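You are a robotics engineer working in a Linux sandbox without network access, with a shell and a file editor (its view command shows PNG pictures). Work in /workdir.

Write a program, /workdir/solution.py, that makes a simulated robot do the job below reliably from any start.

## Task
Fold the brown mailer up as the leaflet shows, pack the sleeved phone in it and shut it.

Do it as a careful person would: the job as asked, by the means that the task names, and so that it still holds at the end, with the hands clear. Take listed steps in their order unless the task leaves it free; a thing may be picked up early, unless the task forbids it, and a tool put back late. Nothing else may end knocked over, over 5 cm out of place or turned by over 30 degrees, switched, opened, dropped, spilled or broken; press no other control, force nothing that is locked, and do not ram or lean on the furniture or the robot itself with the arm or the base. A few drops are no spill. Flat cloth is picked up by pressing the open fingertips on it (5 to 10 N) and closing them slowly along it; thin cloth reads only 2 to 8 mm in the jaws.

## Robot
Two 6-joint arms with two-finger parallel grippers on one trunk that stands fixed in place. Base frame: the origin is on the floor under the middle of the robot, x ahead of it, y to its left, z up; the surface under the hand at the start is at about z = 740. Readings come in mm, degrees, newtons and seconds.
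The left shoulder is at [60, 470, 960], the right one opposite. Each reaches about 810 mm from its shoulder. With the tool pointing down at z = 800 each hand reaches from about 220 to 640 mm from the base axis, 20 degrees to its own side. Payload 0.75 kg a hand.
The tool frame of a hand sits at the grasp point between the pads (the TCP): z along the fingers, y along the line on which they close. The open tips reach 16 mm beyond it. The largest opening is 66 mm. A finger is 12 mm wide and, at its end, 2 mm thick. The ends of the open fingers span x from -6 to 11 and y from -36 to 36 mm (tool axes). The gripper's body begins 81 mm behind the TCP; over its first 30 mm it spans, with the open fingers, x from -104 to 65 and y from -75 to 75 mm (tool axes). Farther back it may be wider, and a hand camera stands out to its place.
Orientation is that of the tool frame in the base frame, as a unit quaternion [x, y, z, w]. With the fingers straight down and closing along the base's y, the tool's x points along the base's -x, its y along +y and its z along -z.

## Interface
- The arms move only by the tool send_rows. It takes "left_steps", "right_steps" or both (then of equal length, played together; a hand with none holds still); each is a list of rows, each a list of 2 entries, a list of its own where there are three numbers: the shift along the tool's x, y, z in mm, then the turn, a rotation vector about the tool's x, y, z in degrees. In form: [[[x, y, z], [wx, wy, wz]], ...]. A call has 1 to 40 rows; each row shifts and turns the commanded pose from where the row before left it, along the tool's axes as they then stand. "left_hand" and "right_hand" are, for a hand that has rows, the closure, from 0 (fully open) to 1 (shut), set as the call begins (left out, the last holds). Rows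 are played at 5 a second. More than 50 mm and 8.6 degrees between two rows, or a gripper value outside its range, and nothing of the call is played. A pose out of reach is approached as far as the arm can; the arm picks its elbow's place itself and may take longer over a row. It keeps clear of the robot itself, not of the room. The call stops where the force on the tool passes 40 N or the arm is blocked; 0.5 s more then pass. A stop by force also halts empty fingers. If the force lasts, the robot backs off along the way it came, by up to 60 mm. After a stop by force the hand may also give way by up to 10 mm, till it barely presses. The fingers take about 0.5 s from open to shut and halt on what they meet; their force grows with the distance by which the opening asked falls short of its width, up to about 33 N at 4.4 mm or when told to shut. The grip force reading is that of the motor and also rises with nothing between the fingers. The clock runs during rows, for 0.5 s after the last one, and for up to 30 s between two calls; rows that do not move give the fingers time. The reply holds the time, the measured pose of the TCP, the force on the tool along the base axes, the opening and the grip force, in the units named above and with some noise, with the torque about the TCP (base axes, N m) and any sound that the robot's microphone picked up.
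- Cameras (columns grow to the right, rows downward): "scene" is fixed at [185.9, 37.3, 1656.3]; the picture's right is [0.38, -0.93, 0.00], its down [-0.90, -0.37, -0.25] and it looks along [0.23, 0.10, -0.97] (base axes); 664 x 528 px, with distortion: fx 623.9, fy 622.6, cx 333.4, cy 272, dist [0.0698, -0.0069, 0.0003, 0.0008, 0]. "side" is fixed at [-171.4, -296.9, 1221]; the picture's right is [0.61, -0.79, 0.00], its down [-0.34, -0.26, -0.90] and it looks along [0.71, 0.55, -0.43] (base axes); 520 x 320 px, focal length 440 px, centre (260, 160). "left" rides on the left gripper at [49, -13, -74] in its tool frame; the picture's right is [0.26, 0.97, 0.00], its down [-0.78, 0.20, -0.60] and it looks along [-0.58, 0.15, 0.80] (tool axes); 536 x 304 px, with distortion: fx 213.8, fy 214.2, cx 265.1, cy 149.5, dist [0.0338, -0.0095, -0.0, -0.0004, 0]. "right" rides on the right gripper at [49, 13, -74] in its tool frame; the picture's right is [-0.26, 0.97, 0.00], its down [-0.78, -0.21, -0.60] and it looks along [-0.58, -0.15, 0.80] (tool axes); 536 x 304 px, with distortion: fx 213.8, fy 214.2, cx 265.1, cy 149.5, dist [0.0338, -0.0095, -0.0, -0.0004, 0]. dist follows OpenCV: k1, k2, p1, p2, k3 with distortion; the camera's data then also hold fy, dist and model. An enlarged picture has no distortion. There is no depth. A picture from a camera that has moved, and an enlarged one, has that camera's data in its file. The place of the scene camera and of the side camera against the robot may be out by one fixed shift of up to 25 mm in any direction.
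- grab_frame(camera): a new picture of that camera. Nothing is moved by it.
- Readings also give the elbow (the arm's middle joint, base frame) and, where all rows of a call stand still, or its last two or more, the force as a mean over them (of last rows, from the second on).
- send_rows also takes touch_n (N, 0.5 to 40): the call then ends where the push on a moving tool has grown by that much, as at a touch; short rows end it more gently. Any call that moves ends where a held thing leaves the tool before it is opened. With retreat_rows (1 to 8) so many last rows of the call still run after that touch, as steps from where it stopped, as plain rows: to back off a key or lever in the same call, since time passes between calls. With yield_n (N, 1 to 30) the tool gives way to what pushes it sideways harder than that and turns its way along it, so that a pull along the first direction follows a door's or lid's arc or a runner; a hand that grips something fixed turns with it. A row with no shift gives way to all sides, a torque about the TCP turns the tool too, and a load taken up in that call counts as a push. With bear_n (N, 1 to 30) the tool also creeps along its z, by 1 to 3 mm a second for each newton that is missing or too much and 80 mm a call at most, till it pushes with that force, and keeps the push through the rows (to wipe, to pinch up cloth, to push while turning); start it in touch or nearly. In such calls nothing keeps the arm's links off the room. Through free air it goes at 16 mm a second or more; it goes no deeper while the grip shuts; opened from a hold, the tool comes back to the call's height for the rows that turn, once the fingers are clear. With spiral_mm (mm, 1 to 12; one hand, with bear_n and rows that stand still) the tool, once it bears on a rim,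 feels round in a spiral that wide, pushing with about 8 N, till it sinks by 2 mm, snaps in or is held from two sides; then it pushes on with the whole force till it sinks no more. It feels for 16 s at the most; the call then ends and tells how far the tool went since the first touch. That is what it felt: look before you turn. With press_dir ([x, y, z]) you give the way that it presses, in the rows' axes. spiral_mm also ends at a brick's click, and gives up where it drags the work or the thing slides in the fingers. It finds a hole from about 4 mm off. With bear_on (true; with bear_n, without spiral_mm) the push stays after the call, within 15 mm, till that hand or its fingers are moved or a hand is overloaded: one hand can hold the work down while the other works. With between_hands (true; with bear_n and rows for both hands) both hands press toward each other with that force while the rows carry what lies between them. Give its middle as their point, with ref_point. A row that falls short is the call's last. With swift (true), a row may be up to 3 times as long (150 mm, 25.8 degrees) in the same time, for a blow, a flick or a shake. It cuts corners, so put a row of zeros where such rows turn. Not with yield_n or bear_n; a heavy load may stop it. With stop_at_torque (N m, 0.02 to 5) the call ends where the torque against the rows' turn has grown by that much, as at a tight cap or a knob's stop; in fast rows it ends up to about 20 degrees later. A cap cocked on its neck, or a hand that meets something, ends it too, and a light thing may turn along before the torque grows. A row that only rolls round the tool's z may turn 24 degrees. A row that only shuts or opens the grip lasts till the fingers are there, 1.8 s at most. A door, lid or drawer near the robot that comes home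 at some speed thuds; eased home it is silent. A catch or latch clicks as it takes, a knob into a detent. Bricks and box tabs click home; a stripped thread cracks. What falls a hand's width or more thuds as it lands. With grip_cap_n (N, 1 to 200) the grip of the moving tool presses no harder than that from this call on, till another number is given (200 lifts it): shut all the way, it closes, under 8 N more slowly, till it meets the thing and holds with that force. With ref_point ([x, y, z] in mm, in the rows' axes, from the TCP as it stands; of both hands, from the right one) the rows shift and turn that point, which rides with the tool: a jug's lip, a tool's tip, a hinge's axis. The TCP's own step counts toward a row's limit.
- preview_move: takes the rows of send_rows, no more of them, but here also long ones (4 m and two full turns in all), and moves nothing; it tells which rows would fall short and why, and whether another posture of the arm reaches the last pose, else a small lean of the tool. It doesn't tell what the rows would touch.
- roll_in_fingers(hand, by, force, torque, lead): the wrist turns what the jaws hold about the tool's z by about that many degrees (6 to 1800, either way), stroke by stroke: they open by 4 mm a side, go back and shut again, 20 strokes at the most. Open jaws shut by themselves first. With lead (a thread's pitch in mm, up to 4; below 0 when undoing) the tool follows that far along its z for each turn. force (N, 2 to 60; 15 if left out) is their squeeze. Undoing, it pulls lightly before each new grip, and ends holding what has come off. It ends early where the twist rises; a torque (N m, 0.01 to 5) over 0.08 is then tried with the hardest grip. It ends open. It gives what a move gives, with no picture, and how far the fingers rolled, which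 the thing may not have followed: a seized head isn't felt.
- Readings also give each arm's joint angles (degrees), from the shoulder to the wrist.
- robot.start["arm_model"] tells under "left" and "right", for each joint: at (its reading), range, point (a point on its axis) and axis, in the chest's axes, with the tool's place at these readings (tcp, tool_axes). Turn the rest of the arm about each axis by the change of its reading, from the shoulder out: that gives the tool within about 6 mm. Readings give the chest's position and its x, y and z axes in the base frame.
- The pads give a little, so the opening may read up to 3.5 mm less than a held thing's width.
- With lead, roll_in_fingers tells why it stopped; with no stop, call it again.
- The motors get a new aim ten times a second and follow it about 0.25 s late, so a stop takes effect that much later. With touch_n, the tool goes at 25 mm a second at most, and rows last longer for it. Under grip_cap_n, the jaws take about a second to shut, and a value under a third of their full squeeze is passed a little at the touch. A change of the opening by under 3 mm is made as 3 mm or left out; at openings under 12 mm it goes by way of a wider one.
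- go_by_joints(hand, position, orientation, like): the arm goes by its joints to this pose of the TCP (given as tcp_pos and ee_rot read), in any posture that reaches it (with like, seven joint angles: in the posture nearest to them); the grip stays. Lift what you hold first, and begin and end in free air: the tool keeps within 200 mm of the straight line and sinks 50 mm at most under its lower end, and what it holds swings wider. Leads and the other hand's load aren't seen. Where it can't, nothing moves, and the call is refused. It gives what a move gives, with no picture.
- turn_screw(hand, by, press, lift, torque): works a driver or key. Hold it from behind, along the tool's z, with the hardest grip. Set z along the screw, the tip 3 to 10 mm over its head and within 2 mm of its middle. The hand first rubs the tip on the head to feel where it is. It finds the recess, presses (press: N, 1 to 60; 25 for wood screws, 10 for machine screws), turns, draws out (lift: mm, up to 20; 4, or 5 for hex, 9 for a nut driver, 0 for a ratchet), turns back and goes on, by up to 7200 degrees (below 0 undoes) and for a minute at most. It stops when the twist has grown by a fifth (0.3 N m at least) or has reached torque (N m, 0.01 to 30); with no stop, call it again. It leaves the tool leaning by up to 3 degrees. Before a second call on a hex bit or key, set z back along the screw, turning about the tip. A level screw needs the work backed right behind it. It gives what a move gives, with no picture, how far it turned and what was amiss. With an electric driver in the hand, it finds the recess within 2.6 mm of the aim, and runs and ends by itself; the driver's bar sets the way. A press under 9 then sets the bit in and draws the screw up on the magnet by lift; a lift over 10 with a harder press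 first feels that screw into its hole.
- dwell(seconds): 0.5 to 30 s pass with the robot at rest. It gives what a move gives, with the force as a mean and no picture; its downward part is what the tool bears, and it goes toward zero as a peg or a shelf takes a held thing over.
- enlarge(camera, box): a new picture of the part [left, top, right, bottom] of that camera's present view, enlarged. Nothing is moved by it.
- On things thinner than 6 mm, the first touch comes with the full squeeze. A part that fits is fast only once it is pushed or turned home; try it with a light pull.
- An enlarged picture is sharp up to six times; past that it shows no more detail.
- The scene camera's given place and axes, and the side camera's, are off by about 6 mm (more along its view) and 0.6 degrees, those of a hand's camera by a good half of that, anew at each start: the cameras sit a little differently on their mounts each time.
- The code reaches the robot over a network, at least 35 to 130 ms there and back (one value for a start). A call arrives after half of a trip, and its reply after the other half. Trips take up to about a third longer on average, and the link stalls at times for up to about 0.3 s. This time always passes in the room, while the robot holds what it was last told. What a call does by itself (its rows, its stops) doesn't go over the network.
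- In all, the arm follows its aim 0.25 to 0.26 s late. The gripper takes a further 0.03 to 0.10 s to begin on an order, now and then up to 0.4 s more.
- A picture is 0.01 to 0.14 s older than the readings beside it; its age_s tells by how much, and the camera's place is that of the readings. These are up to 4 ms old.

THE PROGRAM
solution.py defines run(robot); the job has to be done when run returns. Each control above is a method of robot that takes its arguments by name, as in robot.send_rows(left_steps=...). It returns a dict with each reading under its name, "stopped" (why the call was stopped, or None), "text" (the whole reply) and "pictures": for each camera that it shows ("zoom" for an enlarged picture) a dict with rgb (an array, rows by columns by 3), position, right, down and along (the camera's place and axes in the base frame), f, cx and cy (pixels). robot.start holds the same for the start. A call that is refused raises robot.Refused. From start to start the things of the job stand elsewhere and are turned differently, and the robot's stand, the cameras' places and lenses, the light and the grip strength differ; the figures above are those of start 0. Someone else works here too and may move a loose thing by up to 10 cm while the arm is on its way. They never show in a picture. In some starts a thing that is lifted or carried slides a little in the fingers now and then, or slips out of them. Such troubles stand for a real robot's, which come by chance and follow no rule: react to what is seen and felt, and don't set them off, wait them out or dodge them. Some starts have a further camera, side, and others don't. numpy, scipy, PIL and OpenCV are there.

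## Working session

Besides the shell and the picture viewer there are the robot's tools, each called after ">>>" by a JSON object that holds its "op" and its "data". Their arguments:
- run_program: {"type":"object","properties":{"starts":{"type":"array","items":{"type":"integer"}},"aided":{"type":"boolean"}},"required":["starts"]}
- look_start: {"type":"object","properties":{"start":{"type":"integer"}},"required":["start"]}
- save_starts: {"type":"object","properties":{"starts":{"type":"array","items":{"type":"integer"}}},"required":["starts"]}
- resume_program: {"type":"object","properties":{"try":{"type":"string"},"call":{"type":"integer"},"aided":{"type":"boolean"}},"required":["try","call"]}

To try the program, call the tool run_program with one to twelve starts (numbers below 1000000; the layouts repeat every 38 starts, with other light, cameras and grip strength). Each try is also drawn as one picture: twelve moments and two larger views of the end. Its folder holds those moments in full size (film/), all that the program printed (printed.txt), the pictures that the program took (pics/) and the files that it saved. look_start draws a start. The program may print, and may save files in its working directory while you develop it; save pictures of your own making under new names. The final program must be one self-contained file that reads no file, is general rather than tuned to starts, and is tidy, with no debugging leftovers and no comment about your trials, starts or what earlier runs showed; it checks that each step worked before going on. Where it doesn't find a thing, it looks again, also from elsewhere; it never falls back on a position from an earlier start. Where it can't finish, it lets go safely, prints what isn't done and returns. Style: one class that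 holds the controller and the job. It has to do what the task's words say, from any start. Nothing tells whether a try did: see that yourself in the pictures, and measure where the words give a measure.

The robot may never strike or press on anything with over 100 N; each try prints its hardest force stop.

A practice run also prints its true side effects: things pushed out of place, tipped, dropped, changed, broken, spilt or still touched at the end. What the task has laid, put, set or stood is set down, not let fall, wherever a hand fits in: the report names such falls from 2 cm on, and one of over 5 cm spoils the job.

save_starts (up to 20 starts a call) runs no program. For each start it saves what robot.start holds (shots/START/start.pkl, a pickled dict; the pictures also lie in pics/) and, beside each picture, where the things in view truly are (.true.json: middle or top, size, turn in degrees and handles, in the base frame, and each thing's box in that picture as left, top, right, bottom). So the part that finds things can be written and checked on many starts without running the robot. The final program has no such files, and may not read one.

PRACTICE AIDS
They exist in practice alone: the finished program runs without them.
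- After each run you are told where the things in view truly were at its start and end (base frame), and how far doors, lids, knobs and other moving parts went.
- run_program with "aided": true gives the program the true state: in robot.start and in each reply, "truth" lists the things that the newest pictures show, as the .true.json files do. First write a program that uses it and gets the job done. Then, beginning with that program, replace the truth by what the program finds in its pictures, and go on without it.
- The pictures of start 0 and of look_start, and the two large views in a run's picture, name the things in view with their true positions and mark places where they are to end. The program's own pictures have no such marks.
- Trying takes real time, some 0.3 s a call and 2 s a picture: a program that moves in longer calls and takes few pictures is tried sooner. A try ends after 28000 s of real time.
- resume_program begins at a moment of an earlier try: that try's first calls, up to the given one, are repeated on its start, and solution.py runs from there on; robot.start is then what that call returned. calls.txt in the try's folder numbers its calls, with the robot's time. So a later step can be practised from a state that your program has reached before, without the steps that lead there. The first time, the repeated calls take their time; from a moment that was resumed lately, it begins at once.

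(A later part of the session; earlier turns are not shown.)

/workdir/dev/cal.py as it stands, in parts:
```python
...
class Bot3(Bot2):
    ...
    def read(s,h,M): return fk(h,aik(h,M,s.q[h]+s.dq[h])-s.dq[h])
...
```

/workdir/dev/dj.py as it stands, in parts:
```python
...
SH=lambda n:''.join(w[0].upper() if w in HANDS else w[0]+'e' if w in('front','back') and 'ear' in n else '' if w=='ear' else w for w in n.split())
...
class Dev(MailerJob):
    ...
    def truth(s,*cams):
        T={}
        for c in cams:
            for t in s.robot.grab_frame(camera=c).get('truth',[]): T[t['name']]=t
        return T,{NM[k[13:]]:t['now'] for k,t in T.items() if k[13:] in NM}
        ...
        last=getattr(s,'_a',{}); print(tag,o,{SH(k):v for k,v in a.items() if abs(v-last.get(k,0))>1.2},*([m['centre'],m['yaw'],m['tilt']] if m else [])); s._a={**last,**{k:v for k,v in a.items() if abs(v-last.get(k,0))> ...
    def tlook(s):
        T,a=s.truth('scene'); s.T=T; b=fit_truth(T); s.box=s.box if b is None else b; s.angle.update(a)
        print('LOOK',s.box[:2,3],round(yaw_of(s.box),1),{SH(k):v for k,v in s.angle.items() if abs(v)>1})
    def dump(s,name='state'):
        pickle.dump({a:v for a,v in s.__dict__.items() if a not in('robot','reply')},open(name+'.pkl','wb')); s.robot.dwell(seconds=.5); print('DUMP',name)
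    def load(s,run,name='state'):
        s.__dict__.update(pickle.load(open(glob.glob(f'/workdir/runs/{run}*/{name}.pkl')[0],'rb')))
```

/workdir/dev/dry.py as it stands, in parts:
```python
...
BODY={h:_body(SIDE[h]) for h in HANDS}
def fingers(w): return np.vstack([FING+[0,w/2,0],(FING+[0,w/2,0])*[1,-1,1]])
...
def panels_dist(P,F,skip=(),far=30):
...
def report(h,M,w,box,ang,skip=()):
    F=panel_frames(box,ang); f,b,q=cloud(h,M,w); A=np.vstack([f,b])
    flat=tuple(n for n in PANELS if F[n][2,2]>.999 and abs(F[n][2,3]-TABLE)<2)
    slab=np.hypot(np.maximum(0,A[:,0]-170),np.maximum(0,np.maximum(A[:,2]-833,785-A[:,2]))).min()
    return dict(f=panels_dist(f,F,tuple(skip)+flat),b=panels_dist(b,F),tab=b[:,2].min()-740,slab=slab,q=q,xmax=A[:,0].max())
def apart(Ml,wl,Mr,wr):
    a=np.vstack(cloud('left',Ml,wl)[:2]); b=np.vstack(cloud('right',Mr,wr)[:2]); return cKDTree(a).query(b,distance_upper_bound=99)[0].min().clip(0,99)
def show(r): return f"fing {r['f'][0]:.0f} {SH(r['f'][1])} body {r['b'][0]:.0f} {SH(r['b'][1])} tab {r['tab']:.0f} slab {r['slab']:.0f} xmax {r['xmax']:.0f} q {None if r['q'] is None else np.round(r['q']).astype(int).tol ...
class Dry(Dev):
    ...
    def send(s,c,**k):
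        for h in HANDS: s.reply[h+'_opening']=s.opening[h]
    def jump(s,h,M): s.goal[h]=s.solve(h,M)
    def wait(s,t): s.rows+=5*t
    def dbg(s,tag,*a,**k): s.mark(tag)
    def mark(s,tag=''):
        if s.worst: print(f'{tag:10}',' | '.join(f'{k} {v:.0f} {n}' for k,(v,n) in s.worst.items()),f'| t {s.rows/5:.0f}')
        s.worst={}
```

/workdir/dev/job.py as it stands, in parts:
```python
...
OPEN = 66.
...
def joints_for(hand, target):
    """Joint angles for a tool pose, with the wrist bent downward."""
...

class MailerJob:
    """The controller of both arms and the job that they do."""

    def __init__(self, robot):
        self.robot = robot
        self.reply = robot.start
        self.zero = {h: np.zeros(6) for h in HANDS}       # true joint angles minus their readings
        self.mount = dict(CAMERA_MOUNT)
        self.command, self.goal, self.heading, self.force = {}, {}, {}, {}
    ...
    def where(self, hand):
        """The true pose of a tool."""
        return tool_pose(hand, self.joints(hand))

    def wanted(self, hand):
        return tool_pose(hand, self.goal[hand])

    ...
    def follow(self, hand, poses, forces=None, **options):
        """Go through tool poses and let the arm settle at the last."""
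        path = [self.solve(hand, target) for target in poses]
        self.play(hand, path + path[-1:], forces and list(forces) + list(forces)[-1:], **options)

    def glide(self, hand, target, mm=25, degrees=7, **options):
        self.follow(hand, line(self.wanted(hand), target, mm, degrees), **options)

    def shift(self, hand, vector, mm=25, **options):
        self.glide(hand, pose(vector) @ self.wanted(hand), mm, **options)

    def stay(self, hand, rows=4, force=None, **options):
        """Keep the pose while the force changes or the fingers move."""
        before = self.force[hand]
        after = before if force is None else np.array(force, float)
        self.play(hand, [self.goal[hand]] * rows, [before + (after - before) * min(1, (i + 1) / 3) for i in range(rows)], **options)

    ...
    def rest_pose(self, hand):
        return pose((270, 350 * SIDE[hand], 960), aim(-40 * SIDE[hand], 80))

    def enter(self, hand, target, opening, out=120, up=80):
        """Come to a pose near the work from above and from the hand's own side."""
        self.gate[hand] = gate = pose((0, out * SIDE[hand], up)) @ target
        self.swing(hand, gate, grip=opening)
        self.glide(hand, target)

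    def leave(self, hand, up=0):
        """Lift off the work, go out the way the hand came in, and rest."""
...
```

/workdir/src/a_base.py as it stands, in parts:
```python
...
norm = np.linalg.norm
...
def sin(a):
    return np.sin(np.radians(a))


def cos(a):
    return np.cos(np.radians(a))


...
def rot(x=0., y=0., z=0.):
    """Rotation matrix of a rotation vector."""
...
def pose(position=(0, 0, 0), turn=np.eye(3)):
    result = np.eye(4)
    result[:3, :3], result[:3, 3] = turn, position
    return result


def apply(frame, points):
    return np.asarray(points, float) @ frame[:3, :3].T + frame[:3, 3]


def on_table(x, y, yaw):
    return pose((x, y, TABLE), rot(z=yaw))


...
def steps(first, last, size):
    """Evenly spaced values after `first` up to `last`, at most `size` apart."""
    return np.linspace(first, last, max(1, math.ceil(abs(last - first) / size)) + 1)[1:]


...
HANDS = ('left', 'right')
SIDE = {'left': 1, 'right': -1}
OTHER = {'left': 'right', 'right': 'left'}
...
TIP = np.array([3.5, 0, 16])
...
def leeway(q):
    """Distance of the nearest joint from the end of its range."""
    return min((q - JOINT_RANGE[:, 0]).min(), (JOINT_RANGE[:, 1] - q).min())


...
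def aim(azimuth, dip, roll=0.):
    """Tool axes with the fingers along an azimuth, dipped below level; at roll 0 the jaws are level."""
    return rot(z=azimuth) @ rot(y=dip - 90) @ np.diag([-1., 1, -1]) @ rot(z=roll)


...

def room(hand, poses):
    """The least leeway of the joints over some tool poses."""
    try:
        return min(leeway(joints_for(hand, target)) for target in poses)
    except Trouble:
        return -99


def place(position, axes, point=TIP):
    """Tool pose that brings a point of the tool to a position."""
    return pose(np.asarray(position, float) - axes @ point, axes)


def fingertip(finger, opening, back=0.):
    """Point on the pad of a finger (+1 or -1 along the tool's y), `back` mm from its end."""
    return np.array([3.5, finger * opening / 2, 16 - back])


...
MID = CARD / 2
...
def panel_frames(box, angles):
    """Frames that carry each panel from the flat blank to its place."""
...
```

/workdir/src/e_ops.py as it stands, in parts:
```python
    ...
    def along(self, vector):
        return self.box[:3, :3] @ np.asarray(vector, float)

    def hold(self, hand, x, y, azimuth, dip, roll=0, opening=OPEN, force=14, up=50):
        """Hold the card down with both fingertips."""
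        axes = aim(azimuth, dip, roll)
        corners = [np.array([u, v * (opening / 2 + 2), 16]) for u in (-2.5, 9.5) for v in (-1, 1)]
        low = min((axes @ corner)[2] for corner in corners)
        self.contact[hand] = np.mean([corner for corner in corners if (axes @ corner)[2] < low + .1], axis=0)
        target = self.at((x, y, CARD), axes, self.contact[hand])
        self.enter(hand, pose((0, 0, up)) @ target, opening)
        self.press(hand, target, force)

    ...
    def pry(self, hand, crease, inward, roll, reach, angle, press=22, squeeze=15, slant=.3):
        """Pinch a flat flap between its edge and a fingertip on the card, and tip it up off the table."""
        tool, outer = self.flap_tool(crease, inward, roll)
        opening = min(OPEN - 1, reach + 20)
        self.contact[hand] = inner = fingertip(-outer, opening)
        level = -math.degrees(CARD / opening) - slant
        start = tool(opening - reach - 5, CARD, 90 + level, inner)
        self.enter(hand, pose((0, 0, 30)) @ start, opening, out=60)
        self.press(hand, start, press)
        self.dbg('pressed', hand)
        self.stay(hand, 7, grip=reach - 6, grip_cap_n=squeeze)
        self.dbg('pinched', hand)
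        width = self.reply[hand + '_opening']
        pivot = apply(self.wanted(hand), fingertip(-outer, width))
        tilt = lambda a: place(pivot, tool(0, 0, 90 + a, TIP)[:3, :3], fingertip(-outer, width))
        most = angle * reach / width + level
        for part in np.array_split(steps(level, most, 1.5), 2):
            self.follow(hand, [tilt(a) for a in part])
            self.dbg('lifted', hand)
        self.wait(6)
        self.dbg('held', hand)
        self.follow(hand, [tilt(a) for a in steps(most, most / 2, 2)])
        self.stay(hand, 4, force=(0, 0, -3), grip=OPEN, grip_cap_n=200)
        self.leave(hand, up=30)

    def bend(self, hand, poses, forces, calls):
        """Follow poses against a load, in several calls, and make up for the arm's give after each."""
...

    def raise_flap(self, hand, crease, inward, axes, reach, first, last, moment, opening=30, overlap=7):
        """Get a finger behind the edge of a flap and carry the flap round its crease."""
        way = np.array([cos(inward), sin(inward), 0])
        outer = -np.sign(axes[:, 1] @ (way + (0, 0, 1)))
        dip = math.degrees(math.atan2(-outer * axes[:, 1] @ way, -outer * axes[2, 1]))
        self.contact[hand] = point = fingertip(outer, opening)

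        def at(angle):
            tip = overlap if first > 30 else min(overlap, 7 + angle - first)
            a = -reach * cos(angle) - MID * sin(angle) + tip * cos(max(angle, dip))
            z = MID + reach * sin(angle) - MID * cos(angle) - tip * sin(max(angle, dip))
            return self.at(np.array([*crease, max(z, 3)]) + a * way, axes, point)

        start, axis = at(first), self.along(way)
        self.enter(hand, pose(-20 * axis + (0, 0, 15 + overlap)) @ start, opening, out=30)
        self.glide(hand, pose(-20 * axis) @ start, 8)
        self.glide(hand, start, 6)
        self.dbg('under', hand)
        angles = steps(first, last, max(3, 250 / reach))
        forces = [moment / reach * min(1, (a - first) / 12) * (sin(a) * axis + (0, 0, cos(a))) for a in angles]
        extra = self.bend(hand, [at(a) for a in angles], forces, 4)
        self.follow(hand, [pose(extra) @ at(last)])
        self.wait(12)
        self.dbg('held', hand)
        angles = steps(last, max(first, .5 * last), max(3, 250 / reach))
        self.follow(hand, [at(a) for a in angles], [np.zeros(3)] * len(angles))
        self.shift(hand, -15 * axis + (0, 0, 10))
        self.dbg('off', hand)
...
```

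```bash
cd /workdir
python3 - <<'E'
s=open('/workdir/src/a_base.py').read()
s=s.replace('''def room(hand''','''def leaning(x, y, heading):
    """Tool axes with the fingers down and the wrist leant toward x and y by so many degrees."""
    return rot(-y, x) @ aim(heading, 90)


def room(hand''')
open('/workdir/src/a_base.py','w').write(s)
E
cat >> src/e_ops.py <<'E'

    def ear_pose(self, hand, end, angle):
        """Where the shut fingers push an ear that stands at an angle."""
        s, name = -SIDE[hand], f'{hand} {end} ear'
        frame = panel_frames(self.box, {**self.angle, name: angle})[name]
        if end == 'front':
            spot, lean = (s * 124, -70, 0), (s * np.interp(angle, (0, 150), (15, 22)), 0)
        else:
            spot = (s * np.interp(angle, (0, 60), (132, 124)), 70, 0)
            lean = s * np.interp(angle, (20, 130), (36, 18)), np.interp(angle, (20, 130), (0, -10))
        axes = self.box[:3, :3] @ leaning(*lean, -90)
        corners = np.array([(x, y * half, z) for xs, half, z in (((-2.5, 9.5), 2, 16), ((-10, 12.5), 11, -6))
                            for x in xs for y in (-1, 1)])
        depth = ((corners - TIP) @ axes.T @ frame[:3, 2]).max()
        return place(apply(frame, spot) - depth * frame[:3, 2], axes), frame[:3, 2]

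    def fold_ear(self, hand, end, last):
        """Push an ear round its crease, past where it is to stand, and let it spring back."""
        name = f'{hand} {end} ear'
        first = self.angle[name]
        start, _ = self.ear_pose(hand, end, first - 14)
        self.contact[hand] = TIP
        self.enter(hand, pose(-45 * start[:3, 2]) @ start, 0, out=40, up=50)
        self.glide(hand, start, 10)
        angles = steps(first - 14, last, 6)
        poses, normals = zip(*(self.ear_pose(hand, end, a) for a in angles))
        extra = self.bend(hand, poses, [2 * (a > first) * normal for a, normal in zip(angles, normals)], 3)
        self.follow(hand, [pose(extra) @ poses[-1]])
        self.wait(10)
        self.dbg('held', hand)
        angles = steps(last, .45 * last, 6)
        self.follow(hand, [self.ear_pose(hand, end, a)[0] for a in angles], [np.zeros(3)] * len(angles))
        self.shift(hand, -45 * self.wanted(hand)[:3, 2])
        self.dbg('off', hand)
E
cat > dev/t1.py <<'E'
from dry import *
A={'front':88,'back':80,'lid':7,'tuck':10}
for xc in (310,350):
  j=Dry(on_table(xc,10,-90),A)
  for h in HANDS:
    o=OTHER[h]; s=-SIDE[h]; j=Dry(on_table(xc,10,-90),{**A,f'{o} front ear':88,f'{o} back ear':88})
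    j.hold(o,-s*40,-12,90-s*90,60,s*90,10); j.mark('hold')
    for end in('front','back'):
      R=[]
      for a in (-30 if end=='front' else -15,0,30,60,90,120,150):
        M,_=j.ear_pose(h,end,a); r=report(h,M,0,j.box,{**j.angle,f'{h} {end} ear':a},(f'{h} {end} ear',)); R.append(f"{a}: {r['f'][0]:.0f}{SH(r['f'][1])} {r['b'][0]:.0f}{SH(r['b'][1])} s{r['slab']:.0f} j{leeway(r['q']):.0f} h{apart(*((M,0,j.wanted(o),10) if h=='left' else (j.wanted(o),10,M,0))):.0f}")
      print(xc,h,end,' | '.join(R))
E
cd dev; python3 t1.py
```

```text
hold       fing 0 r:Rfe | body 12 r:Rwing | tab 51 r: | slab 20 r: | -x -361 r: | lee 3 r:j6 | hands 99 r: | t 7
310 left front -30: 24front 30 s14 j10 h82 | 0: 27front 30 s19 j11 h94 | 30: 30front 30 s19 j11 h99 | 60: 22front 30 s18 j13 h91 | 90: 18front 24Lwing s21 j14 h74 | 120: 17front 22Lwing s20 j13 h64 | 150: 10front 28Lwing s16 j12 h53
310 left back -15: 26Lwing 5Lwing s121 j21 h99 | 0: 30 12Lwing s108 j21 h99 | 30: 27Lwing 12Lwing s82 j18 h99 | 60: 20Lwing 18Lwing s59 j10 h99 | 90: 28back 15Lwing s46 j7 h83 | 120: 26back 2Lwing s43 j8 h57 | 150: 17back 0Lwing s50 j11 h39Traceback (most recent call last):
  File "/workdir/dev/t1.py", line 7, in <module>
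    j.hold(o,-s*40,-12,90-s*90,60,s*90,10); j.mark('hold')
    ~~~~~~^^^^^^^^^^^^^^^^^^^^^^^^^^^^^^^^
  File "/workdir/dev/job.py", line 401, in hold
    self.press(hand, target, force)
    ~~~~~~~~~~^^^^^^^^^^^^^^^^^^^^^
  File "/workdir/dev/job.py", line 379, in press
    self.glide(hand, pose((0, 0, 6)) @ target, 10)
    ~~~~~~~~~~^^^^^^^^^^^^^^^^^^^^^^^^^^^^^^^^^^^^
  File "/workdir/dev/job.py", line 325, in glide
    self.follow(hand, line(self.wanted(hand), target, mm, degrees), **options)
    ~~~~~~~~~~~^^^^^^^^^^^^^^^^^^^^^^^^^^^^^^^^^^^^^^^^^^^^^^^^^^^^^^^^^^^^^^^
  File "/workdir/dev/job.py", line 321, in follow
    path = [self.solve(hand, target) for target in poses]
            ~~~~~~~~~~^^^^^^^^^^^^^^
  File "/workdir/dev/job.py", line 279, in solve
    raise Trouble(f'a joint of the {hand} arm would pass its range')
job.Trouble: a joint of the left arm would pass its range
```

```bash
cd /workdir; python3 - <<'E'
s=open('src/e_ops.py').read()
s=s.replace("def hold(self, hand, x, y, azimuth, dip, roll=0, opening=OPEN, force=14, up=50):","def hold(self, hand, x, y, axes, opening=OPEN, force=14, up=50):").replace("        axes = aim(azimuth, dip, roll)\n        corners","        corners")
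a=s.index("        if end == 'front':\n            spot"); b=s.index("        axes = self.box[:3, :3] @ leaning")
s=s[:a]+'''        if end == 'front':
            spot, lean = (s * 126, -70, 0), (s * 10, 0)
        else:
            radius, out, ahead = (np.interp(angle, (20, 60, 90, 120, 150), values) for values in
                                  ((42, 42, 42, 39, 36), (36, 27, 12, 4, 0), (0, -1, -5, -12, -20)))
            spot, lean = (s * (90 + radius), 70, 0), (s * out, ahead)
'''+s[b:]
open('src/e_ops.py','w').write(s)
E
cat > dev/t1.py <<'E'
from dry import *
A={'front':88,'back':80,'lid':7,'tuck':10}
for xc in (350,375):
  for h in ('left',):
    o=OTHER[h]; s=-SIDE[h]; j=Dry(on_table(xc,0,-90),{**A,f'{o} front ear':88,f'{o} back ear':88})
    j.hold(o,-s*42,-8,leaning(-s*24,2,-90),6); j.mark('hold'); print(show(report(o,j.wanted(o),6,j.box,j.angle)))
    for end in('front','back'):
      R=[]
      for a in (-30 if end=='front' else -15,0,30,60,75,90,105,120,150):
        M,_=j.ear_pose(h,end,a); r=report(h,M,0,j.box,{**j.angle,f'{h} {end} ear':a},(f'{h} {end} ear',)); R.append(f"{a}: {r['f'][0]:.0f}{SH(r['f'][1])} {r['b'][0]:.0f}{SH(r['b'][1])} s{r['slab']:.0f} j{leeway(r['q']):.0f} h{apart(*((M,0,j.wanted(o),10) if h=='left' else (j.wanted(o),10,M,0))):.0f}")
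      print(xc,h,end,' | '.join(R))
E
cd dev; python3 t1.py
```

```text
hold       fing 2 r:Rfe | body 11 r:Rwing | tab 60 r: | slab 62 r: | -x -401 r: | lee 15 r:j6 | hands 99 r: | t 7
fing 2 Rfe body 11 Rwing tab 60 slab 62 xmax 401 q [51, 39, 97, 34, 31, -156]
350 left front -30: 24front 30 s23 j20 h67 | 0: 26front 30 s24 j21 h78 | 30: 28front 30 s34 j22 h80 | 60: 21front 30 s49 j25 h70 | 75: 19front 26Lwing s56 j26 h61 | 90: 20front 21Lwing s59 j28 h50 | 105: 21front 19Lwing s61 j28 h44 | 120: 21front 18Lwing s61 j29 h36 | 150: 14front 25Lwing s56 j30 h19
350 left back -15: 26Lwing 5Lwing s161 j12 h99 | 0: 30 12Lwing s148 j15 h99 | 30: 29Lwing 13Lwing s121 j13 h99 | 60: 23Lwing 19Lwing s97 j-4 h99 | 75: 29Lwing 24Lwing s88 j18 h81 | 90: 30 2Lwing s82 j24 h53 | 105: 30 1Lwing s76 j26 h36 | 120: 30 4Lwing s72 j30 h19 | 150: 20back 4lid s68 j30 h2
hold       fing 2 r:Rfe | body 11 r:Rwing | tab 60 r: | slab 87 r: | -x -426 r: | lee 14 r:j6 | hands 99 r: | t 7
fing 2 Rfe body 11 Rwing tab 60 slab 87 xmax 426 q [49, 41, 92, 32, 34, -157]
375 left front -30: 24front 30 s25 j22 h67 | 0: 26front 30 s39 j23 h78 | 30: 28front 30 s55 j24 h80 | 60: 21front 30 s72 j27 h70 | 75: 19front 26Lwing s79 j29 h61 | 90: 20front 21Lwing s83 j30 h50 | 105: 21front 19Lwing s84 j31 h44 | 120: 21front 18Lwing s85 j32 h36 | 150: 14front 25Lwing s79 j33 h19
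375 left back -15: 26Lwing 5Lwing s186 j9 h99 | 0: 30 12Lwing s173 j12 h99 | 30: 29Lwing 13Lwing s146 j10 h99 | 60: 23Lwing 19Lwing s122 j-2 h99 | 75: 29Lwing 24Lwing s113 j19 h81 | 90: 30 2Lwing s106 j26 h53 | 105: 30 1Lwing s101 j28 h36 | 120: 30 4Lwing s97 j31 h19 | 150: 20back 4lid s92 j28 h2
```

```bash
cd /workdir; cat > dev/opt.py <<'E'
from dry import *
import itertools
def dp(stages,grids,score,pen=.6):
    """bottleneck path over a grid; score(stage,params)->margin"""
    from scipy.ndimage import maximum_filter
    shape=[len(g) for g in grids]; S=[np.array([score(a,p) for p in itertools.product(*grids)]).reshape(shape) for a in stages]
    V=[S[0]]
    for s in S[1:]: V.append(np.minimum(s,maximum_filter(V[-1],3,mode='nearest')))
    best=V[-1].max(); idx=np.unravel_index(np.argmax(np.where(V[-1]>=best,S[-1],-1e9)),shape); out=[]
    for k in range(len(S)-1,-1,-1):
        out.append((stages[k],[g[i] for g,i in zip(grids,idx)],round(S[k][idx])))
        if k:
            c=[tuple(np.clip(np.add(idx,d),0,np.array(shape)-1)) for d in itertools.product((0,-1,1),repeat=len(shape))]
            idx=max((i for i in c if V[k-1][i]>=best),key=lambda i:min(S[k-1][i],best+8)-pen*np.abs(np.subtract(i,idx)).sum())
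    print('best',best); [print(o) for o in out[::-1]]
def margin(h,M,w,box,F,only,jw=1.5):
    try: q=joints_for(h,M)
    except Trouble: return -99
    l=leeway(q)*jw
    if l<-5: return l
    f=fingers(w); P=apply(M,np.vstack([f[f[:,2]<10][::3],BODY[h]]))
    slab=np.hypot(np.maximum(0,P[:,0]-170),np.maximum(0,np.maximum(P[:,2]-833,785-P[:,2]))).min()-10
    return min(l,slab,panels_dist(P,F,[n for n in PANELS if n not in only])[0],P[len(f[f[:,2]<10][::3]):,2].min()-750)
E
cat > dev/t1.py <<'E'
from opt import *
A={'front':88,'back':80,'lid':5,'tuck':10}; box=on_table(360,0,-90); F=panel_frames(box,A)
def score(a,p):
    fr=panel_frames(box,{**A,'right back ear':a})['right back ear']
    M=place(apply(fr,(90+np.interp(a,(100,150),(42,36)),70,-7)),box[:3,:3]@leaning(*p))
    return margin('right',M,0,box,F,('lid','right wing','tuck','front'))
dp(list(range(-15,151,15)),[range(-6,49,6),range(-30,13,6),range(-165,61,15)],score)
E
cd dev; time python3 t1.py
```

```text
best 17.293591207245754
(-15, [42, 6, -90], 22)
(0, [42, 0, -90], 25)
(15, [42, 0, -90], 26)
(30, [42, 0, -90], 25)
(45, [42, 0, -90], 25)
(60, [42, 0, -90], 27)
(75, [42, 0, -90], 30)
(90, [42, 0, -90], 30)
(105, [42, 0, -90], 30)
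(120, [42, -6, -90], 23)
(135, [48, -12, -105], 19)
(150, [48, -12, -105], 17)
real	0m18.742s
user	0m18.775s
sys	0m0.092s
```

```bash
cd /workdir; python3 - <<'E'
s=open('src/e_ops.py').read()
a=s.index("        if end == 'front':\n            spot"); b=s.index("        axes = self.box[:3, :3] @ leaning")
s=s[:a]+'''        if end == 'front':
            spot, lean = (s * 126, -70, 0), (s * 10, 0)
        else:
            spot, lean = (s * 128, 70, 0), (s * 44, np.interp(angle, (100, 150), (0, -10)))
'''+s[b:]
s=s.replace("self.enter(hand, pose(-45 * start[:3, 2]) @ start, 0, out=40, up=50)","self.enter(hand, pose(-25 * start[:3, 2] + (0, 0, 30)) @ start, 0, out=60, up=40)")
s=s.replace("        self.shift(hand, -45 * self.wanted(hand)[:3, 2])\n        self.dbg('off', hand)\n","        self.shift(hand, -25 * self.wanted(hand)[:3, 2] + (0, 0, 30))\n        self.dbg('off', hand)\n        self.leave(hand)\n")
open('src/e_ops.py','w').write(s)
E
cat > dev/t1.py <<'E'
from dry import *
A={'front':88,'back':76,'lid':7,'tuck':10,'left front ear':-17,'right front ear':-17}
for xc in (340,370):
  j=Dry(on_table(xc,15,-90),A); j.dbg=lambda *a:0
  for h in HANDS:
    o=OTHER[h]; s=-SIDE[h]; j.skip=()
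    j.hold(o,-s*112,0,aim(90-s*90,45),40); j.mark('hold')
    for end in('back','front'):
      j.skip=(f'{h} {end} ear',); j.fold_ear(h,end,150); j.mark(end); j.angle[f'{h} {end} ear']=85
    j.skip=(); j.leave(o,10); j.mark('leave')
E
cd dev; python3 t1.py;  grep -n dwell ../runs/038_start25/calls.txt | tail -1; cd ..
cat > solution.py <<'E'
import sys; sys.path.insert(0,'/workdir/dev')
from dj import *
def run(robot):
    j=Dev(robot); j.load('038','B2'); j.angle.update(back=75,lid=7)
    for h in HANDS:
        o=OTHER[h]; s=-SIDE[h]
        j.hold(o,-s*112,0,aim(90-s*90,45),40)
        for end in('back','front'): j.fold_ear(h,end,150)
        j.leave(o,10); j.tlook()
    j.dump('ears')
E
```

```text
hold       fing 19 r:Rbe | body 30 r: | tab 25 r: | slab 95 r: | -x -415 r: | lee 22 r:j5 | hands 99 r: | t 6
back       fing 18 l:back | body 9 l:Lwing | tab 27 l: | slab 75 l: | -x -489 l: | lee 15 l:j5 | hands 99 l: | t 36
front      fing 14 l:front | body 26 l:Lwing | tab 99 l: | slab 23 l: | -x -385 l: | lee 18 l:j5 | hands 99 l: | t 65
leave      fing 19 r:Rbe | body 30 r: | tab 25 r: | slab 95 r: | -x -415 r: | lee 23 r:j5 | hands 99 r: | t 70
hold       fing 12 l:Lbe | body 30 l: | tab 25 l: | slab 95 l: | -x -415 l: | lee 24 l:j5 | hands 99 l: | t 76
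back       fing 18 r:back | body 9 r:Rwing | tab 27 r: | slab 75 r: | -x -489 r: | lee 12 r:j5 | hands 99 r: | t 106
front      fing 14 r:front | body 26 r:Rwing | tab 99 r: | slab 23 r: | -x -385 r: | lee 21 r:j5 | hands 99 r: | t 135
leave      fing 12 l:Lbe | body 30 l: | tab 25 l: | slab 95 l: | -x -415 l: | lee 25 l:j5 | hands 99 l: | t 139
hold       fing 19 r:Rbe | body 30 r: | tab 25 r: | slab 125 r: | -x -445 r: | lee 24 r:j5 | hands 99 r: | t 7
back       fing 18 l:back | body 9 l:Lwing | tab 27 l: | slab 105 l: | -x -519 l: | lee 16 l:j5 | hands 99 l: | t 36
front      fing 14 l:front | body 26 l:Lwing | tab 99 l: | slab 23 l: | -x -415 l: | lee 20 l:j5 | hands 99 l: | t 65
leave      fing 19 r:Rbe | body 30 r: | tab 25 r: | slab 125 r: | -x -445 r: | lee 24 r:j5 | hands 99 r: | t 70
hold       fing 12 l:Lbe | body 30 l: | tab 25 l: | slab 125 l: | -x -445 l: | lee 26 l:j5 | hands 99 l: | t 76
back       fing 18 r:back | body 9 r:Rwing | tab 27 r: | slab 105 r: | -x -519 r: | lee 13 r:j5 | hands 99 r: | t 106
front      fing 14 r:front | body 26 r:Rwing | tab 99 r: | slab 23 r: | -x -415 r: | lee 23 r:j5 | hands 99 r: | t 135
leave      fing 12 l:Lbe | body 30 l: | tab 25 l: | slab 125 l: | -x -445 l: | lee 26 l:j5 | hands 99 l: | t 140
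245:245 426.1 s dwell
```

>>> {"op": "resume_program", "data": {"try": "038_start25", "call": 245, "aided": true}}

```text
start 25: the program ran to its end; ended at 628 s after 89 calls; force stops 0; side effects: none; picture: runs/039_start25/film.png
truly, at the start (base frame, mm): brown mailer middle [374.0, 25.0, 741.0], turned -91.0 degrees; sleeved phone middle [375.0, -280.0, 756.0], turned -137.0 degrees; brown mailer inside top [378.0, 25.0, 743.0], turned -91.0 degrees; brown mailer right inner wall middle [370.0, -142.0, 741.0], turned to 0.0 degrees (shut 90.0, open 0.0); brown mailer right wall top middle [371.0, -117.0, 741.0], turned to 0.0 degrees (shut 90.0, open 0.0); blue parts tray middle [375.0, -280.0, 745.0], turned -137.0 degrees; brown mailer right outer wall middle [371.0, -91.0, 741.0], turned to 0.0 degrees (shut 90.0, open 0.0); brown mailer right front ear middle [296.0, -86.0, 741.0], turned to -0.0 degrees (shut 90.0, open 0.0); brown mailer right back ear middle [446.0, -90.0, 741.0], turned to 0.0 degrees (shut 90.0, open 0.0); brown mailer front wall middle [298.0, 27.0, 741.0], turned to 0.0 degrees (shut 90.0, open 0.0); brown mailer left front ear middle [301.0, 140.0, 741.0], turned to -0.0 degrees (shut 90.0, open 0.0); brown mailer left outer wall middle [377.0, 141.0, 741.0], turned to 0.0 degrees (shut 90.0, open 0.0); brown mailer left wall top middle [377.0, 167.0, 741.0], turned to 0.0 degrees (shut 90.0, open 0.0); brown mailer right lid wing middle [525.0, -76.0, 741.0], turned to 0.0 degrees (shut 90.0, open 0.0); brown mailer left inner wall middle [378.0, 192.0, 741.0], turned to 0.0 degrees (shut 90.0, open 0.0); brown mailer back wall middle [451.0, 23.0, 741.0], turned to -0.0 degrees (shut 90.0, open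 0.0)
truly, at the end (base frame, mm): brown mailer middle [343.0, 18.0, 742.0], turned -90.0 degrees; sleeved phone middle [364.0, -286.0, 756.0], turned -130.0 degrees; brown mailer inside top [347.0, 18.0, 743.0], turned -90.0 degrees; blue parts tray middle [364.0, -287.0, 745.0], turned -130.0 degrees; brown mailer left inner wall middle [343.0, 185.0, 742.0], turned to 0.3 degrees (shut 90.0, open 0.0); brown mailer left wall top middle [343.0, 160.0, 742.0], turned to 1.0 degrees (shut 90.0, open 0.0); brown mailer left lid wing middle [415.0, 116.0, 839.0], turned to 0.3 degrees (shut 90.0, open 0.0); brown mailer left front ear middle [308.0, 110.0, 767.0], turned to 84.8 degrees (shut 90.0, open 0.0); brown mailer right inner wall middle [343.0, -149.0, 742.0], turned to -0.0 degrees (shut 90.0, open 0.0); brown mailer left outer wall middle [343.0, 134.0, 742.0], turned to -0.0 degrees (shut 90.0, open 0.0); brown mailer left back ear middle [380.0, 108.0, 768.0], turned to 91.0 degrees (shut 90.0, open 0.0); brown mailer right wall top middle [343.0, -124.0, 742.0], turned to 0.4 degrees (shut 90.0, open 0.0); brown mailer right lid wing middle [415.0, -80.0, 839.0], turned to -1.0 degrees (shut 90.0, open 0.0); brown mailer right front ear middle [308.0, -73.0, 767.0], turned to 87.1 degrees (shut 90.0, open 0.0); brown mailer right outer wall middle [343.0, -98.0, 742.0], turned to 0.0 degrees (shut 90.0, open 0.0); brown mailer right back ear middle [380.0, -71.0, 768.0], turned to 90.6 degrees (shut 90.0, open 0.0)
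truly, parts that move: brown mailer right inner wall turns from 90 (shut) to 0 (open) degrees: 0 at the start, -0.1 to 0 on the way, -0 at the end; brown mailer right wall top turns from 90 (shut) to 0 (open) degrees: 0 at the start, -0.1 to 0.4 on the way, 0.4 at the end; brown mailer right outer wall turns from 90 (shut) to 0 (open) degrees: 0 at the start, -0.1 to 0.4 on the way, 0 at the end; brown mailer right front ear turns from 90 (shut) to 0 (open) degrees: -0 at the start, -17.6 to 150.8 on the way, 87.1 at the end; brown mailer right back ear turns from 90 (shut) to 0 (open) degrees: 0 at the start, -7.6 to 152.2 on the way, 90.6 at the end; brown mailer front wall turns from 90 (shut) to 0 (open) degrees: 0 at the start, 0 to 94.2 on the way, 79.3 at the end; brown mailer left front ear turns from 90 (shut) to 0 (open) degrees: -0 at the start, -17.6 to 149.1 on the way, 84.8 at the end; brown mailer left outer wall turns from 90 (shut) to 0 (open) degrees: 0 at the start, -0.2 to 0.7 on the way, -0 at the end
.0 F [-4.7 -6.2  0.9] oF [ 0.1  1.1 14.3] {'Lfe': 27.9, 'front': 94.2} [340.0, 20.0, 742.0] -89.0 0
bend pt [-98.2 -18.6  18.5] err [-0.9  1.4 -0.5] w 0.0 g 25.6 F [-6.9 -5.1  1.2] oF [ 0.7  0.6 16.3] {'Lfe': 89.2, 'front': 92.4} [340.0, 20.0, 742.0] -90.0 0
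bend pt [-67.7 -24.3  17.3] err [-1.7 -0.2 -1.5] w 0.0 g 25.4 F [-7.  -3.5  1.2] oF [ 4.5 -2.1 19.6] {'Lfe': 149.1, 'front': 84.1} [342.0, 19.0, 741.0] -90.0 0
held pt [-66.1 -21.9  17.8] err [-0.7  1.1 -1.8] w 0.0 g 25.7 F [-2.6 -2.   2.5] oF [ 3.8 -0.5 18.4] {'Lfe': 144.9} [341.0, 19.0, 741.0] -90.0 0
off pt [-122.7  -24.1   70.3] err [-3.9  1.6 -2.5] w 0.0 g 26.1 F [-0.6 -0.7 -4. ] oF [ 2.8  0.2 18.1] {'Lfe': 84.9, 'front': 81.7} [341.0, 19.0, 741.0] -90.0 0
LOOK [341.   19.7] -90.0 {'front': 88.3, 'back': 75, 'lid': 7, 'tuck': 10.2, 'Lfe': 84.9, 'Lbe': 91.1, 'Rfe': -17.4, 'Rbe': -1.2, 'Rwing': -1.1}
bend pt [123.6  37.4  23.1] err [-0.8 -2.4  1.3] w 0.0 g 25.1 F [-3.6  5.4 -4.9] oF [-1.3 -5.2 20.8] {'Rbe': 40.9, 'back': 82.0} [342.0, 18.0, 742.0] -90.0 0
bend pt [87.6 21.6 27. ] err [-1.8 -1.4  1.2] w 0.0 g 24.8 F [ 4.8 -4.2  3. ] oF [-2.  -4.9 20.3] {'Rbe': 98.2} [342.0, 18.0, 743.0] -90.0 1
bend pt [63.  36.1 22. ] err [ 1.3  0.  -0. ] w 0.0 g 24.8 F [ 5.3 -4.1  4. ] oF [-1.7 -5.  21.8] {'Rbe': 148.4, 'back': 75.9} [342.0, 18.0, 741.0] -90.0 0
held pt [57.8 37.3 26.7] err [-1.9  2.3  3.9] w 0.0 g 25.0 F [-0.1 -0.6 -1.3] oF [-1.7 -5.2 21. ] {'Rbe': 152.2} [343.0, 18.0, 741.0] -90.0 0
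off pt [126.8  25.3  74.7] err [ 0.2 -0.8  1.3] w 0.0 g 25.0 F [-4.2  4.2 -4.6] oF [-1.  -4.3 20.5] {'Rbe': 90.7} [343.0, 18.0, 741.0] -90.0 0
bend pt [126.5 -46.9  20. ] err [-1.  -0.9  2.4] w 0.0 g 24.7 F [ 4.2 -5.4  1.8] oF [-0.5 -3.5 20.9] {'Rfe': 23.4, 'front': 92.5} [343.0, 18.0, 741.0] -90.0 0
bend pt [ 97.5 -18.5  19.7] err [-1.  -0.8  3. ] w 0.0 g 25.0 F [ 7.3 -4.3  3.1] oF [ 0.3 -4.  18.8] {'Rfe': 91.1} [343.0, 18.0, 741.0] -90.0 0
bend pt [ 66.9 -25.4  17.5] err [-0.8 -3.5  1.7] w 0.0 g 25.5 F [ 4.2 -2.3  0.8] oF [-0.4 -3.5 20.7] {'Rfe': 150.8, 'front': 83.6} [343.0, 18.0, 741.0] -90.0 0
held pt [ 66.2 -23.4  17.2] err [-1.4 -3.4  0.8] w 0.0 g 25.1 F [ 3.4 -1.1  1.9] oF [-1.3 -3.6 19.2] {'Rfe': 147.7} [343.0, 18.0, 741.0] -90.0 0
off pt [118.7 -26.8  75.3] err [-0.1 -1.1  2.4] w 0.0 g 25.1 F [-0.3 -0.4 -3. ] oF [ 0.1 -2.8 20.1] {'Rfe': 87.1} [343.0, 18.0, 741.0] -90.0 0
LOOK [343.   18.3] -90.0 {'front': 88.3, 'back': 75, 'lid': 7, 'tuck': 10.2, 'Lfe': 84.8, 'Lbe': 91.0, 'Rfe': 87.1, 'Rbe': 90.6}
DUMP ears
```

```bash
cd /workdir; python3 - <<'E'
s=open('src/a_base.py').read()
s=s.replace('''class MailerJob:''','''def span(lengths, angles):
    """End of a chain of panels, as inward distance from its first crease and height."""
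    slopes = np.cumsum(angles)
    return np.array([-np.dot(lengths, cos(slopes)), MID + np.dot(lengths, sin(slopes))])


def side_span(total):
    """End of a side flap when its three creases are bent by so much in all."""
    top, inner = (np.interp(total, (12, 30, 118, 200, 270), share) for share in ((0, 5, 8, 55, 90), (12, 17, 20, 55, 90)))
    return span((45, 6.9, 42.2), (max(0, total - top - inner), top, min(inner, total)))


class MailerJob:''')
open('src/a_base.py','w').write(s)
s=open('src/e_ops.py').read()
s=s.replace("axes, reach, first, last, moment, opening=30, overlap=7):","axes, edge, first, last, force, opening=30, overlap=7):")
s=s.replace('''            a = -reach * cos(angle) - MID * sin(angle) + tip * cos(max(angle, dip))
            z = MID + reach * sin(angle) - MID * cos(angle) - tip * sin(max(angle, dip))
''','''            slope = max(angle, dip)
            a, z = edge(angle) - MID * np.array([sin(angle), cos(angle)]) + tip * np.array([cos(slope), -sin(slope)])
''')
s=s.replace("max(3, 250 / reach))","size)").replace("        start, axis = at(first), self.along(way)\n","        start, axis = at(first), self.along(way)\n        size = max(3, 250 / norm(edge(0)))\n")
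s=s.replace("[moment / reach * min(1","[force * min(1")
s+='''
    def roll_over(self, hand, first):
        """Roll the top of a side flap over the ears, and pinch the double wall till its tabs click."""
        s = -SIDE[hand]
        inward = self.along((-s, 0, 0))
        inner = np.sign(leaning(0, 0, -90)[0, 1] * -s)

        def at(total, lean, opening, back=11):
            a, z = side_span(total) - MID * np.array([sin(total), cos(total)]) + back * np.array([cos(total), -sin(total)])
            point = fingertip(inner, opening + 4 * np.interp(total, (200, 250), (1, 0)))
            return self.at((s * (93.2 - a), -8, z), leaning(s * lean, 0, -90), point)

        start = at(first, 22, 60)
        self.contact[hand] = fingertip(inner, 60)
        self.enter(hand, pose(-22 * inward + (0, 0, 25)) @ start, 60, out=30, up=40)
        self.glide(hand, pose(-22 * inward + (0, 0, 0)) @ start, 8)
        angles = steps(first - 6, 205, 6)
        forces = [3 * (sin(a) * inward + (0, 0, cos(a))) for a in angles]
        self.bend(hand, [at(a, np.interp(a, (130, 205), (22, 15)), 60) for a in angles], forces, 3)
        for total, lean, opening in ((212, 13, 50), (220, 11, 38), (232, 8, 29), (245, 5, 22), (258, 2, 16), (270, 0, 10)):
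            self.contact[hand] = TIP
            self.glide(hand, at(total, lean, opening), 4, 2, grip=opening)
            self.dbg(f'roll {total}', hand)
        self.stay(hand, 6, force=(0, 0, 0), grip=0)
        self.dbg('pinched', hand)
        self.stay(hand, 5, grip=26)
        self.dbg('opened', hand)
        self.shift(hand, (0, 0, 60), 12)
        self.gate[hand] = pose((0, 80 * SIDE[hand], 40)) @ self.wanted(hand)
        self.leave(hand)
'''
open('src/e_ops.py','w').write(s)
s=open('dev/dj.py').read()
s=s.replace("    def tlook(s):\n        T,a=s.truth('scene')","""    def send(s,*a,**k):
        try: super().send(*a,**k)
        finally:
            for k_,v in s.reply.items():
                if 'sound' in k_ or 'heard' in k_ or 'micro' in k_: print('SOUND',k_,v)
    def tlook(s,*cams):
        T,a=s.truth('scene',*cams)""")
open('dev/dj.py','w').write(s)
E
cat > dev/t1.py <<'E'
from dry import *
A={'front':80,'back':75,'lid':7,'tuck':10,**{f'{h} {e} ear':88 for h in HANDS for e in('front','back')}}
for xc in (340,370):
  j=Dry(on_table(xc,15,-90),A); j.dbg=lambda *a:0
  for h in HANDS:
    o=OTHER[h]; s=-SIDE[h]; j.skip=()
    for roll in (90,-90):
      try: j.pry(h,(s*145.1,-6),90+s*90,roll,42.2,28); j.mark(f'pry {roll}')
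      except Trouble as e: print(roll,e); j.jump(h,j.rest_pose(h))
    j.hold(o,-s*30,-8,leaning(-s*22,2,-90),0); j.mark('hold')
    j.raise_flap(h,(s*93.2,-6),90+s*90,leaning(s*42,0,-90),side_span,12,200,3.5,overlap=11); j.mark('raise')
    j.roll_over(h,115); j.mark('roll')
    j.leave(o,10); j.mark('leave'); j.angle.update({f'{h} {k}':90 for k in('outer','top','inner')})
E
cd dev; python3 t1.py
```

```text
pry 90     fing 0 l:Lfe | body 15 l:Lwing | tab 56 l: | slab 57 l: | -x -396 l: | lee 26 l:j2 | hands 99 l: | t 26
pry -90    fing 0 l:Lfe | body 0 l:lid | tab 56 l: | slab 102 l: | -x -442 l: | lee 25 l:j2 | hands 99 l: | t 50
hold       fing 13 r:Rfe | body 18 r:Rwing | tab 63 r: | slab 52 r: | -x -391 r: | lee 22 r:j5 | hands 99 r: | t 57Traceback (most recent call last):
  File "/workdir/dev/t1.py", line 11, in <module>
    j.raise_flap(h,(s*93.2,-6),90+s*90,leaning(s*42,0,-90),side_span,12,200,3.5,overlap=11); j.mark('raise')
                                                           ^^^^^^^^^
NameError: name 'side_span' is not defined
```

```bash
cd /workdir; cat >> src/a_base.py <<'E'


def span(lengths, angles):
    """End of a chain of panels, as inward distance from its first crease and height."""
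    slopes = np.cumsum(angles)
    return np.array([-np.dot(lengths, cos(slopes)), MID + np.dot(lengths, sin(slopes))])


def side_span(total):
    """End of a side flap when its three creases are bent by so much in all."""
    top, inner = (np.interp(total, (12, 30, 118, 200, 270), share) for share in ((0, 5, 8, 55, 90), (12, 17, 20, 55, 90)))
    return span((45, 6.9, 42.2), (max(0, total - top - inner), top, min(inner, total)))
E
tail -c 300 src/a_base.py >/dev/null; head -c 100 src/c_motion.py
cat > dev/t1.py <<'E'
from dry import *
A={'front':80,'back':75,'lid':7,'tuck':10,**{f'{h} {e} ear':88 for h in HANDS for e in('front','back')}}
for xc in (340,):
  j=Dry(on_table(xc,15,-90),A)
  for h in HANDS:
    o=OTHER[h]; s=-SIDE[h]; j.skip=()
    j.pry(h,(s*145.1,-6),90+s*90,-s*90,42.2,28); j.mark(f'pry'); j.dbg=lambda *a:0
    j.hold(o,-s*30,-8,leaning(-s*22,2,-90),0); j.mark('hold')
    j.raise_flap(h,(s*93.2,-6),90+s*90,leaning(s*42,0,-90),side_span,12,200,3.5,overlap=11); j.mark('raise')
    j.roll_over(h,115); j.mark('roll')
    j.leave(o,10); j.mark('leave'); j.angle.update({f'{h} {k}':90 for k in('outer','top','inner')})
E
cd dev; python3 t1.py
```

```text
class MailerJob:
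    """The controller of both arms and the job that they do."""

    def __init__pressed    fing 18 l:Lfe | body 30 l: | tab 88 l: | slab 57 l: | -x -396 l: | lee 26 l:j5 | hands 99 l: | t 6
pinched    fing 30 l:Lfe | body 30 l: | tab 88 l: | slab 57 l: | -x -396 l: | lee 26 l:j5 | hands 99 l: | t 8
lifted     fing 13 l:Lfe | body 25 l:Lwing | tab 81 l: | slab 57 l: | -x -396 l: | lee 29 l:j5 | hands 99 l: | t 10
lifted     fing 0 l:Lfe | body 15 l:Lwing | tab 56 l: | slab 57 l: | -x -396 l: | lee 26 l:j2 | hands 99 l: | t 13
pry        fing 0 l:Lfe | body 15 l:Lwing | tab 59 l: | slab 57 l: | -x -396 l: | lee 27 l:j2 | hands 99 l: | t 26
hold       fing 13 r:Rfe | body 18 r:Rwing | tab 63 r: | slab 52 r: | -x -391 r: | lee 22 r:j5 | hands 99 r: | t 33
raise      fing 11 l:Lfe | body 18 l:Lwing | tab 36 l: | slab 56 l: | -x -396 l: | lee 3 l:j6 | hands 40 l: | t 77
roll       fing 0 l:Lfe | body 19 l:Lwing | tab 104 l: | slab 61 l: | -x -394 l: | lee 12 l:j6 | hands 10 l: | t 95
leave      fing 13 r:Rfe | body 18 r:Rwing | tab 63 r: | slab 52 r: | -x -391 r: | lee 22 r:j5 | hands 99 r: | t 101
pry        fing 0 r:Rfe | body 15 r:Rwing | tab 56 r: | slab 57 r: | -x -396 r: | lee 22 r:j2 | hands 99 r: | t 127
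hold       fing 8 l:Linner | body 18 l:Lwing | tab 63 l: | slab 52 l: | -x -391 l: | lee 18 l:j6 | hands 99 l: | t 134Traceback (most recent call last):
  File "/workdir/dev/t1.py", line 9, in <module>
    j.raise_flap(h,(s*93.2,-6),90+s*90,leaning(s*42,0,-90),side_span,12,200,3.5,overlap=11); j.mark('raise')
    ~~~~~~~~~~~~^^^^^^^^^^^^^^^^^^^^^^^^^^^^^^^^^^^^^^^^^^^^^^^^^^^^^^^^^^^^^^^^^^^^^^^^^^^
  File "/workdir/dev/job.py", line 513, in raise_flap
    self.leave(hand)
    ~~~~~~~~~~^^^^^^
  File "/workdir/dev/job.py", line 384, in leave
    self.glide(hand, self.gate[hand])
    ~~~~~~~~~~^^^^^^^^^^^^^^^^^^^^^^^
  File "/workdir/dev/job.py", line 337, in glide
    self.follow(hand, line(self.wanted(hand), target, mm, degrees), **options)
    ~~~~~~~~~~~^^^^^^^^^^^^^^^^^^^^^^^^^^^^^^^^^^^^^^^^^^^^^^^^^^^^^^^^^^^^^^^
  File "/workdir/dev/job.py", line 333, in follow
    path = [self.solve(hand, target) for target in poses]
            ~~~~~~~~~~^^^^^^^^^^^^^^
  File "/workdir/dev/job.py", line 291, in solve
    raise Trouble(f'a joint of the {hand} arm would pass its range')
job.Trouble: a joint of the right arm would pass its range
```

```bash
cd /workdir; python3 - <<'E'
s=open('src/e_ops.py').read()
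s=s.replace("(22, 15)), 60)","(22, 21)), 60)").replace("((212, 13, 50), (220, 11, 38), (232, 8, 29), (245, 5, 22), (258, 2, 16), (270, 0, 10))","((212, 18, 50), (220, 15, 38), (232, 11, 29), (245, 7, 22), (258, 3, 16), (270, 0, 10))")
s=s.replace("opening = min(OPEN - 1, reach + 20)","opening = reach + 18")
open('src/e_ops.py','w').write(s)
s=open('dev/t1.py').read()
s=s.replace("leaning(s*42,0,-90)","leaning(s*42,0,-90-s*14)").replace("-s*30,-8","-s*32,-8").replace("in (340,)","in (340,370)").replace("j=Dry(on_table(xc,15,-90),A)","j=Dry(on_table(xc,15,-90),A); j.dbg=lambda *a:0")
open('dev/t1.py','w').write(s)
E
cd dev; python3 t1.py;  grep -n dwell ../runs/039_start25/calls.txt | tail -1; cd ..
cat > solution.py <<'E'
import sys; sys.path.insert(0,'/workdir/dev')
from dj import *
def run(robot):
    j=Dev(robot); j.load('039','ears'); j.angle.update(front=80)
    h='right'; o=OTHER[h]; s=-SIDE[h]
    j.pry(h,(s*145.1,-2),90+s*90,-s*90,42.2,28); j.tlook(); j.dump('pried')
    j.hold(o,-s*32,-8,leaning(-s*22,2,-90),0)
    j.raise_flap(h,(s*93.2,-4),90+s*90,leaning(s*42,0,-90-s*14),side_span,12,200,3.5,overlap=11); j.tlook(); j.dump('raised')
E
```

```text
pry        fing 0 l:Lfe | body 15 l:Lwing | tab 56 l: | slab 56 l: | -x -396 l: | lee 26 l:j5 | hands 99 l: | t 26
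hold       fing 11 r:Rfe | body 18 r:Rwing | tab 63 r: | slab 52 r: | -x -391 r: | lee 22 r:j5 | hands 99 r: | t 33
334:334 627.9 s dwellTraceback (most recent call last):
  File "/workdir/dev/t1.py", line 9, in <module>
    j.raise_flap(h,(s*93.2,-6),90+s*90,leaning(s*42,0,-90-s*14),side_span,12,200,3.5,overlap=11); j.mark('raise')
    ~~~~~~~~~~~~^^^^^^^^^^^^^^^^^^^^^^^^^^^^^^^^^^^^^^^^^^^^^^^^^^^^^^^^^^^^^^^^^^^^^^^^^^^^^^^^
  File "/workdir/dev/job.py", line 503, in raise_flap
    extra = self.bend(hand, [at(a) for a in angles], forces, 4)
  File "/workdir/dev/job.py", line 476, in bend
    self.follow(hand, [pose(extra) @ poses[i] for i in part], [forces[i] for i in part])
    ~~~~~~~~~~~^^^^^^^^^^^^^^^^^^^^^^^^^^^^^^^^^^^^^^^^^^^^^^^^^^^^^^^^^^^^^^^^^^^^^^^^^
  File "/workdir/dev/job.py", line 333, in follow
    path = [self.solve(hand, target) for target in poses]
            ~~~~~~~~~~^^^^^^^^^^^^^^
  File "/workdir/dev/job.py", line 291, in solve
    raise Trouble(f'a joint of the {hand} arm would pass its range')
job.Trouble: a joint of the left arm would pass its range
```

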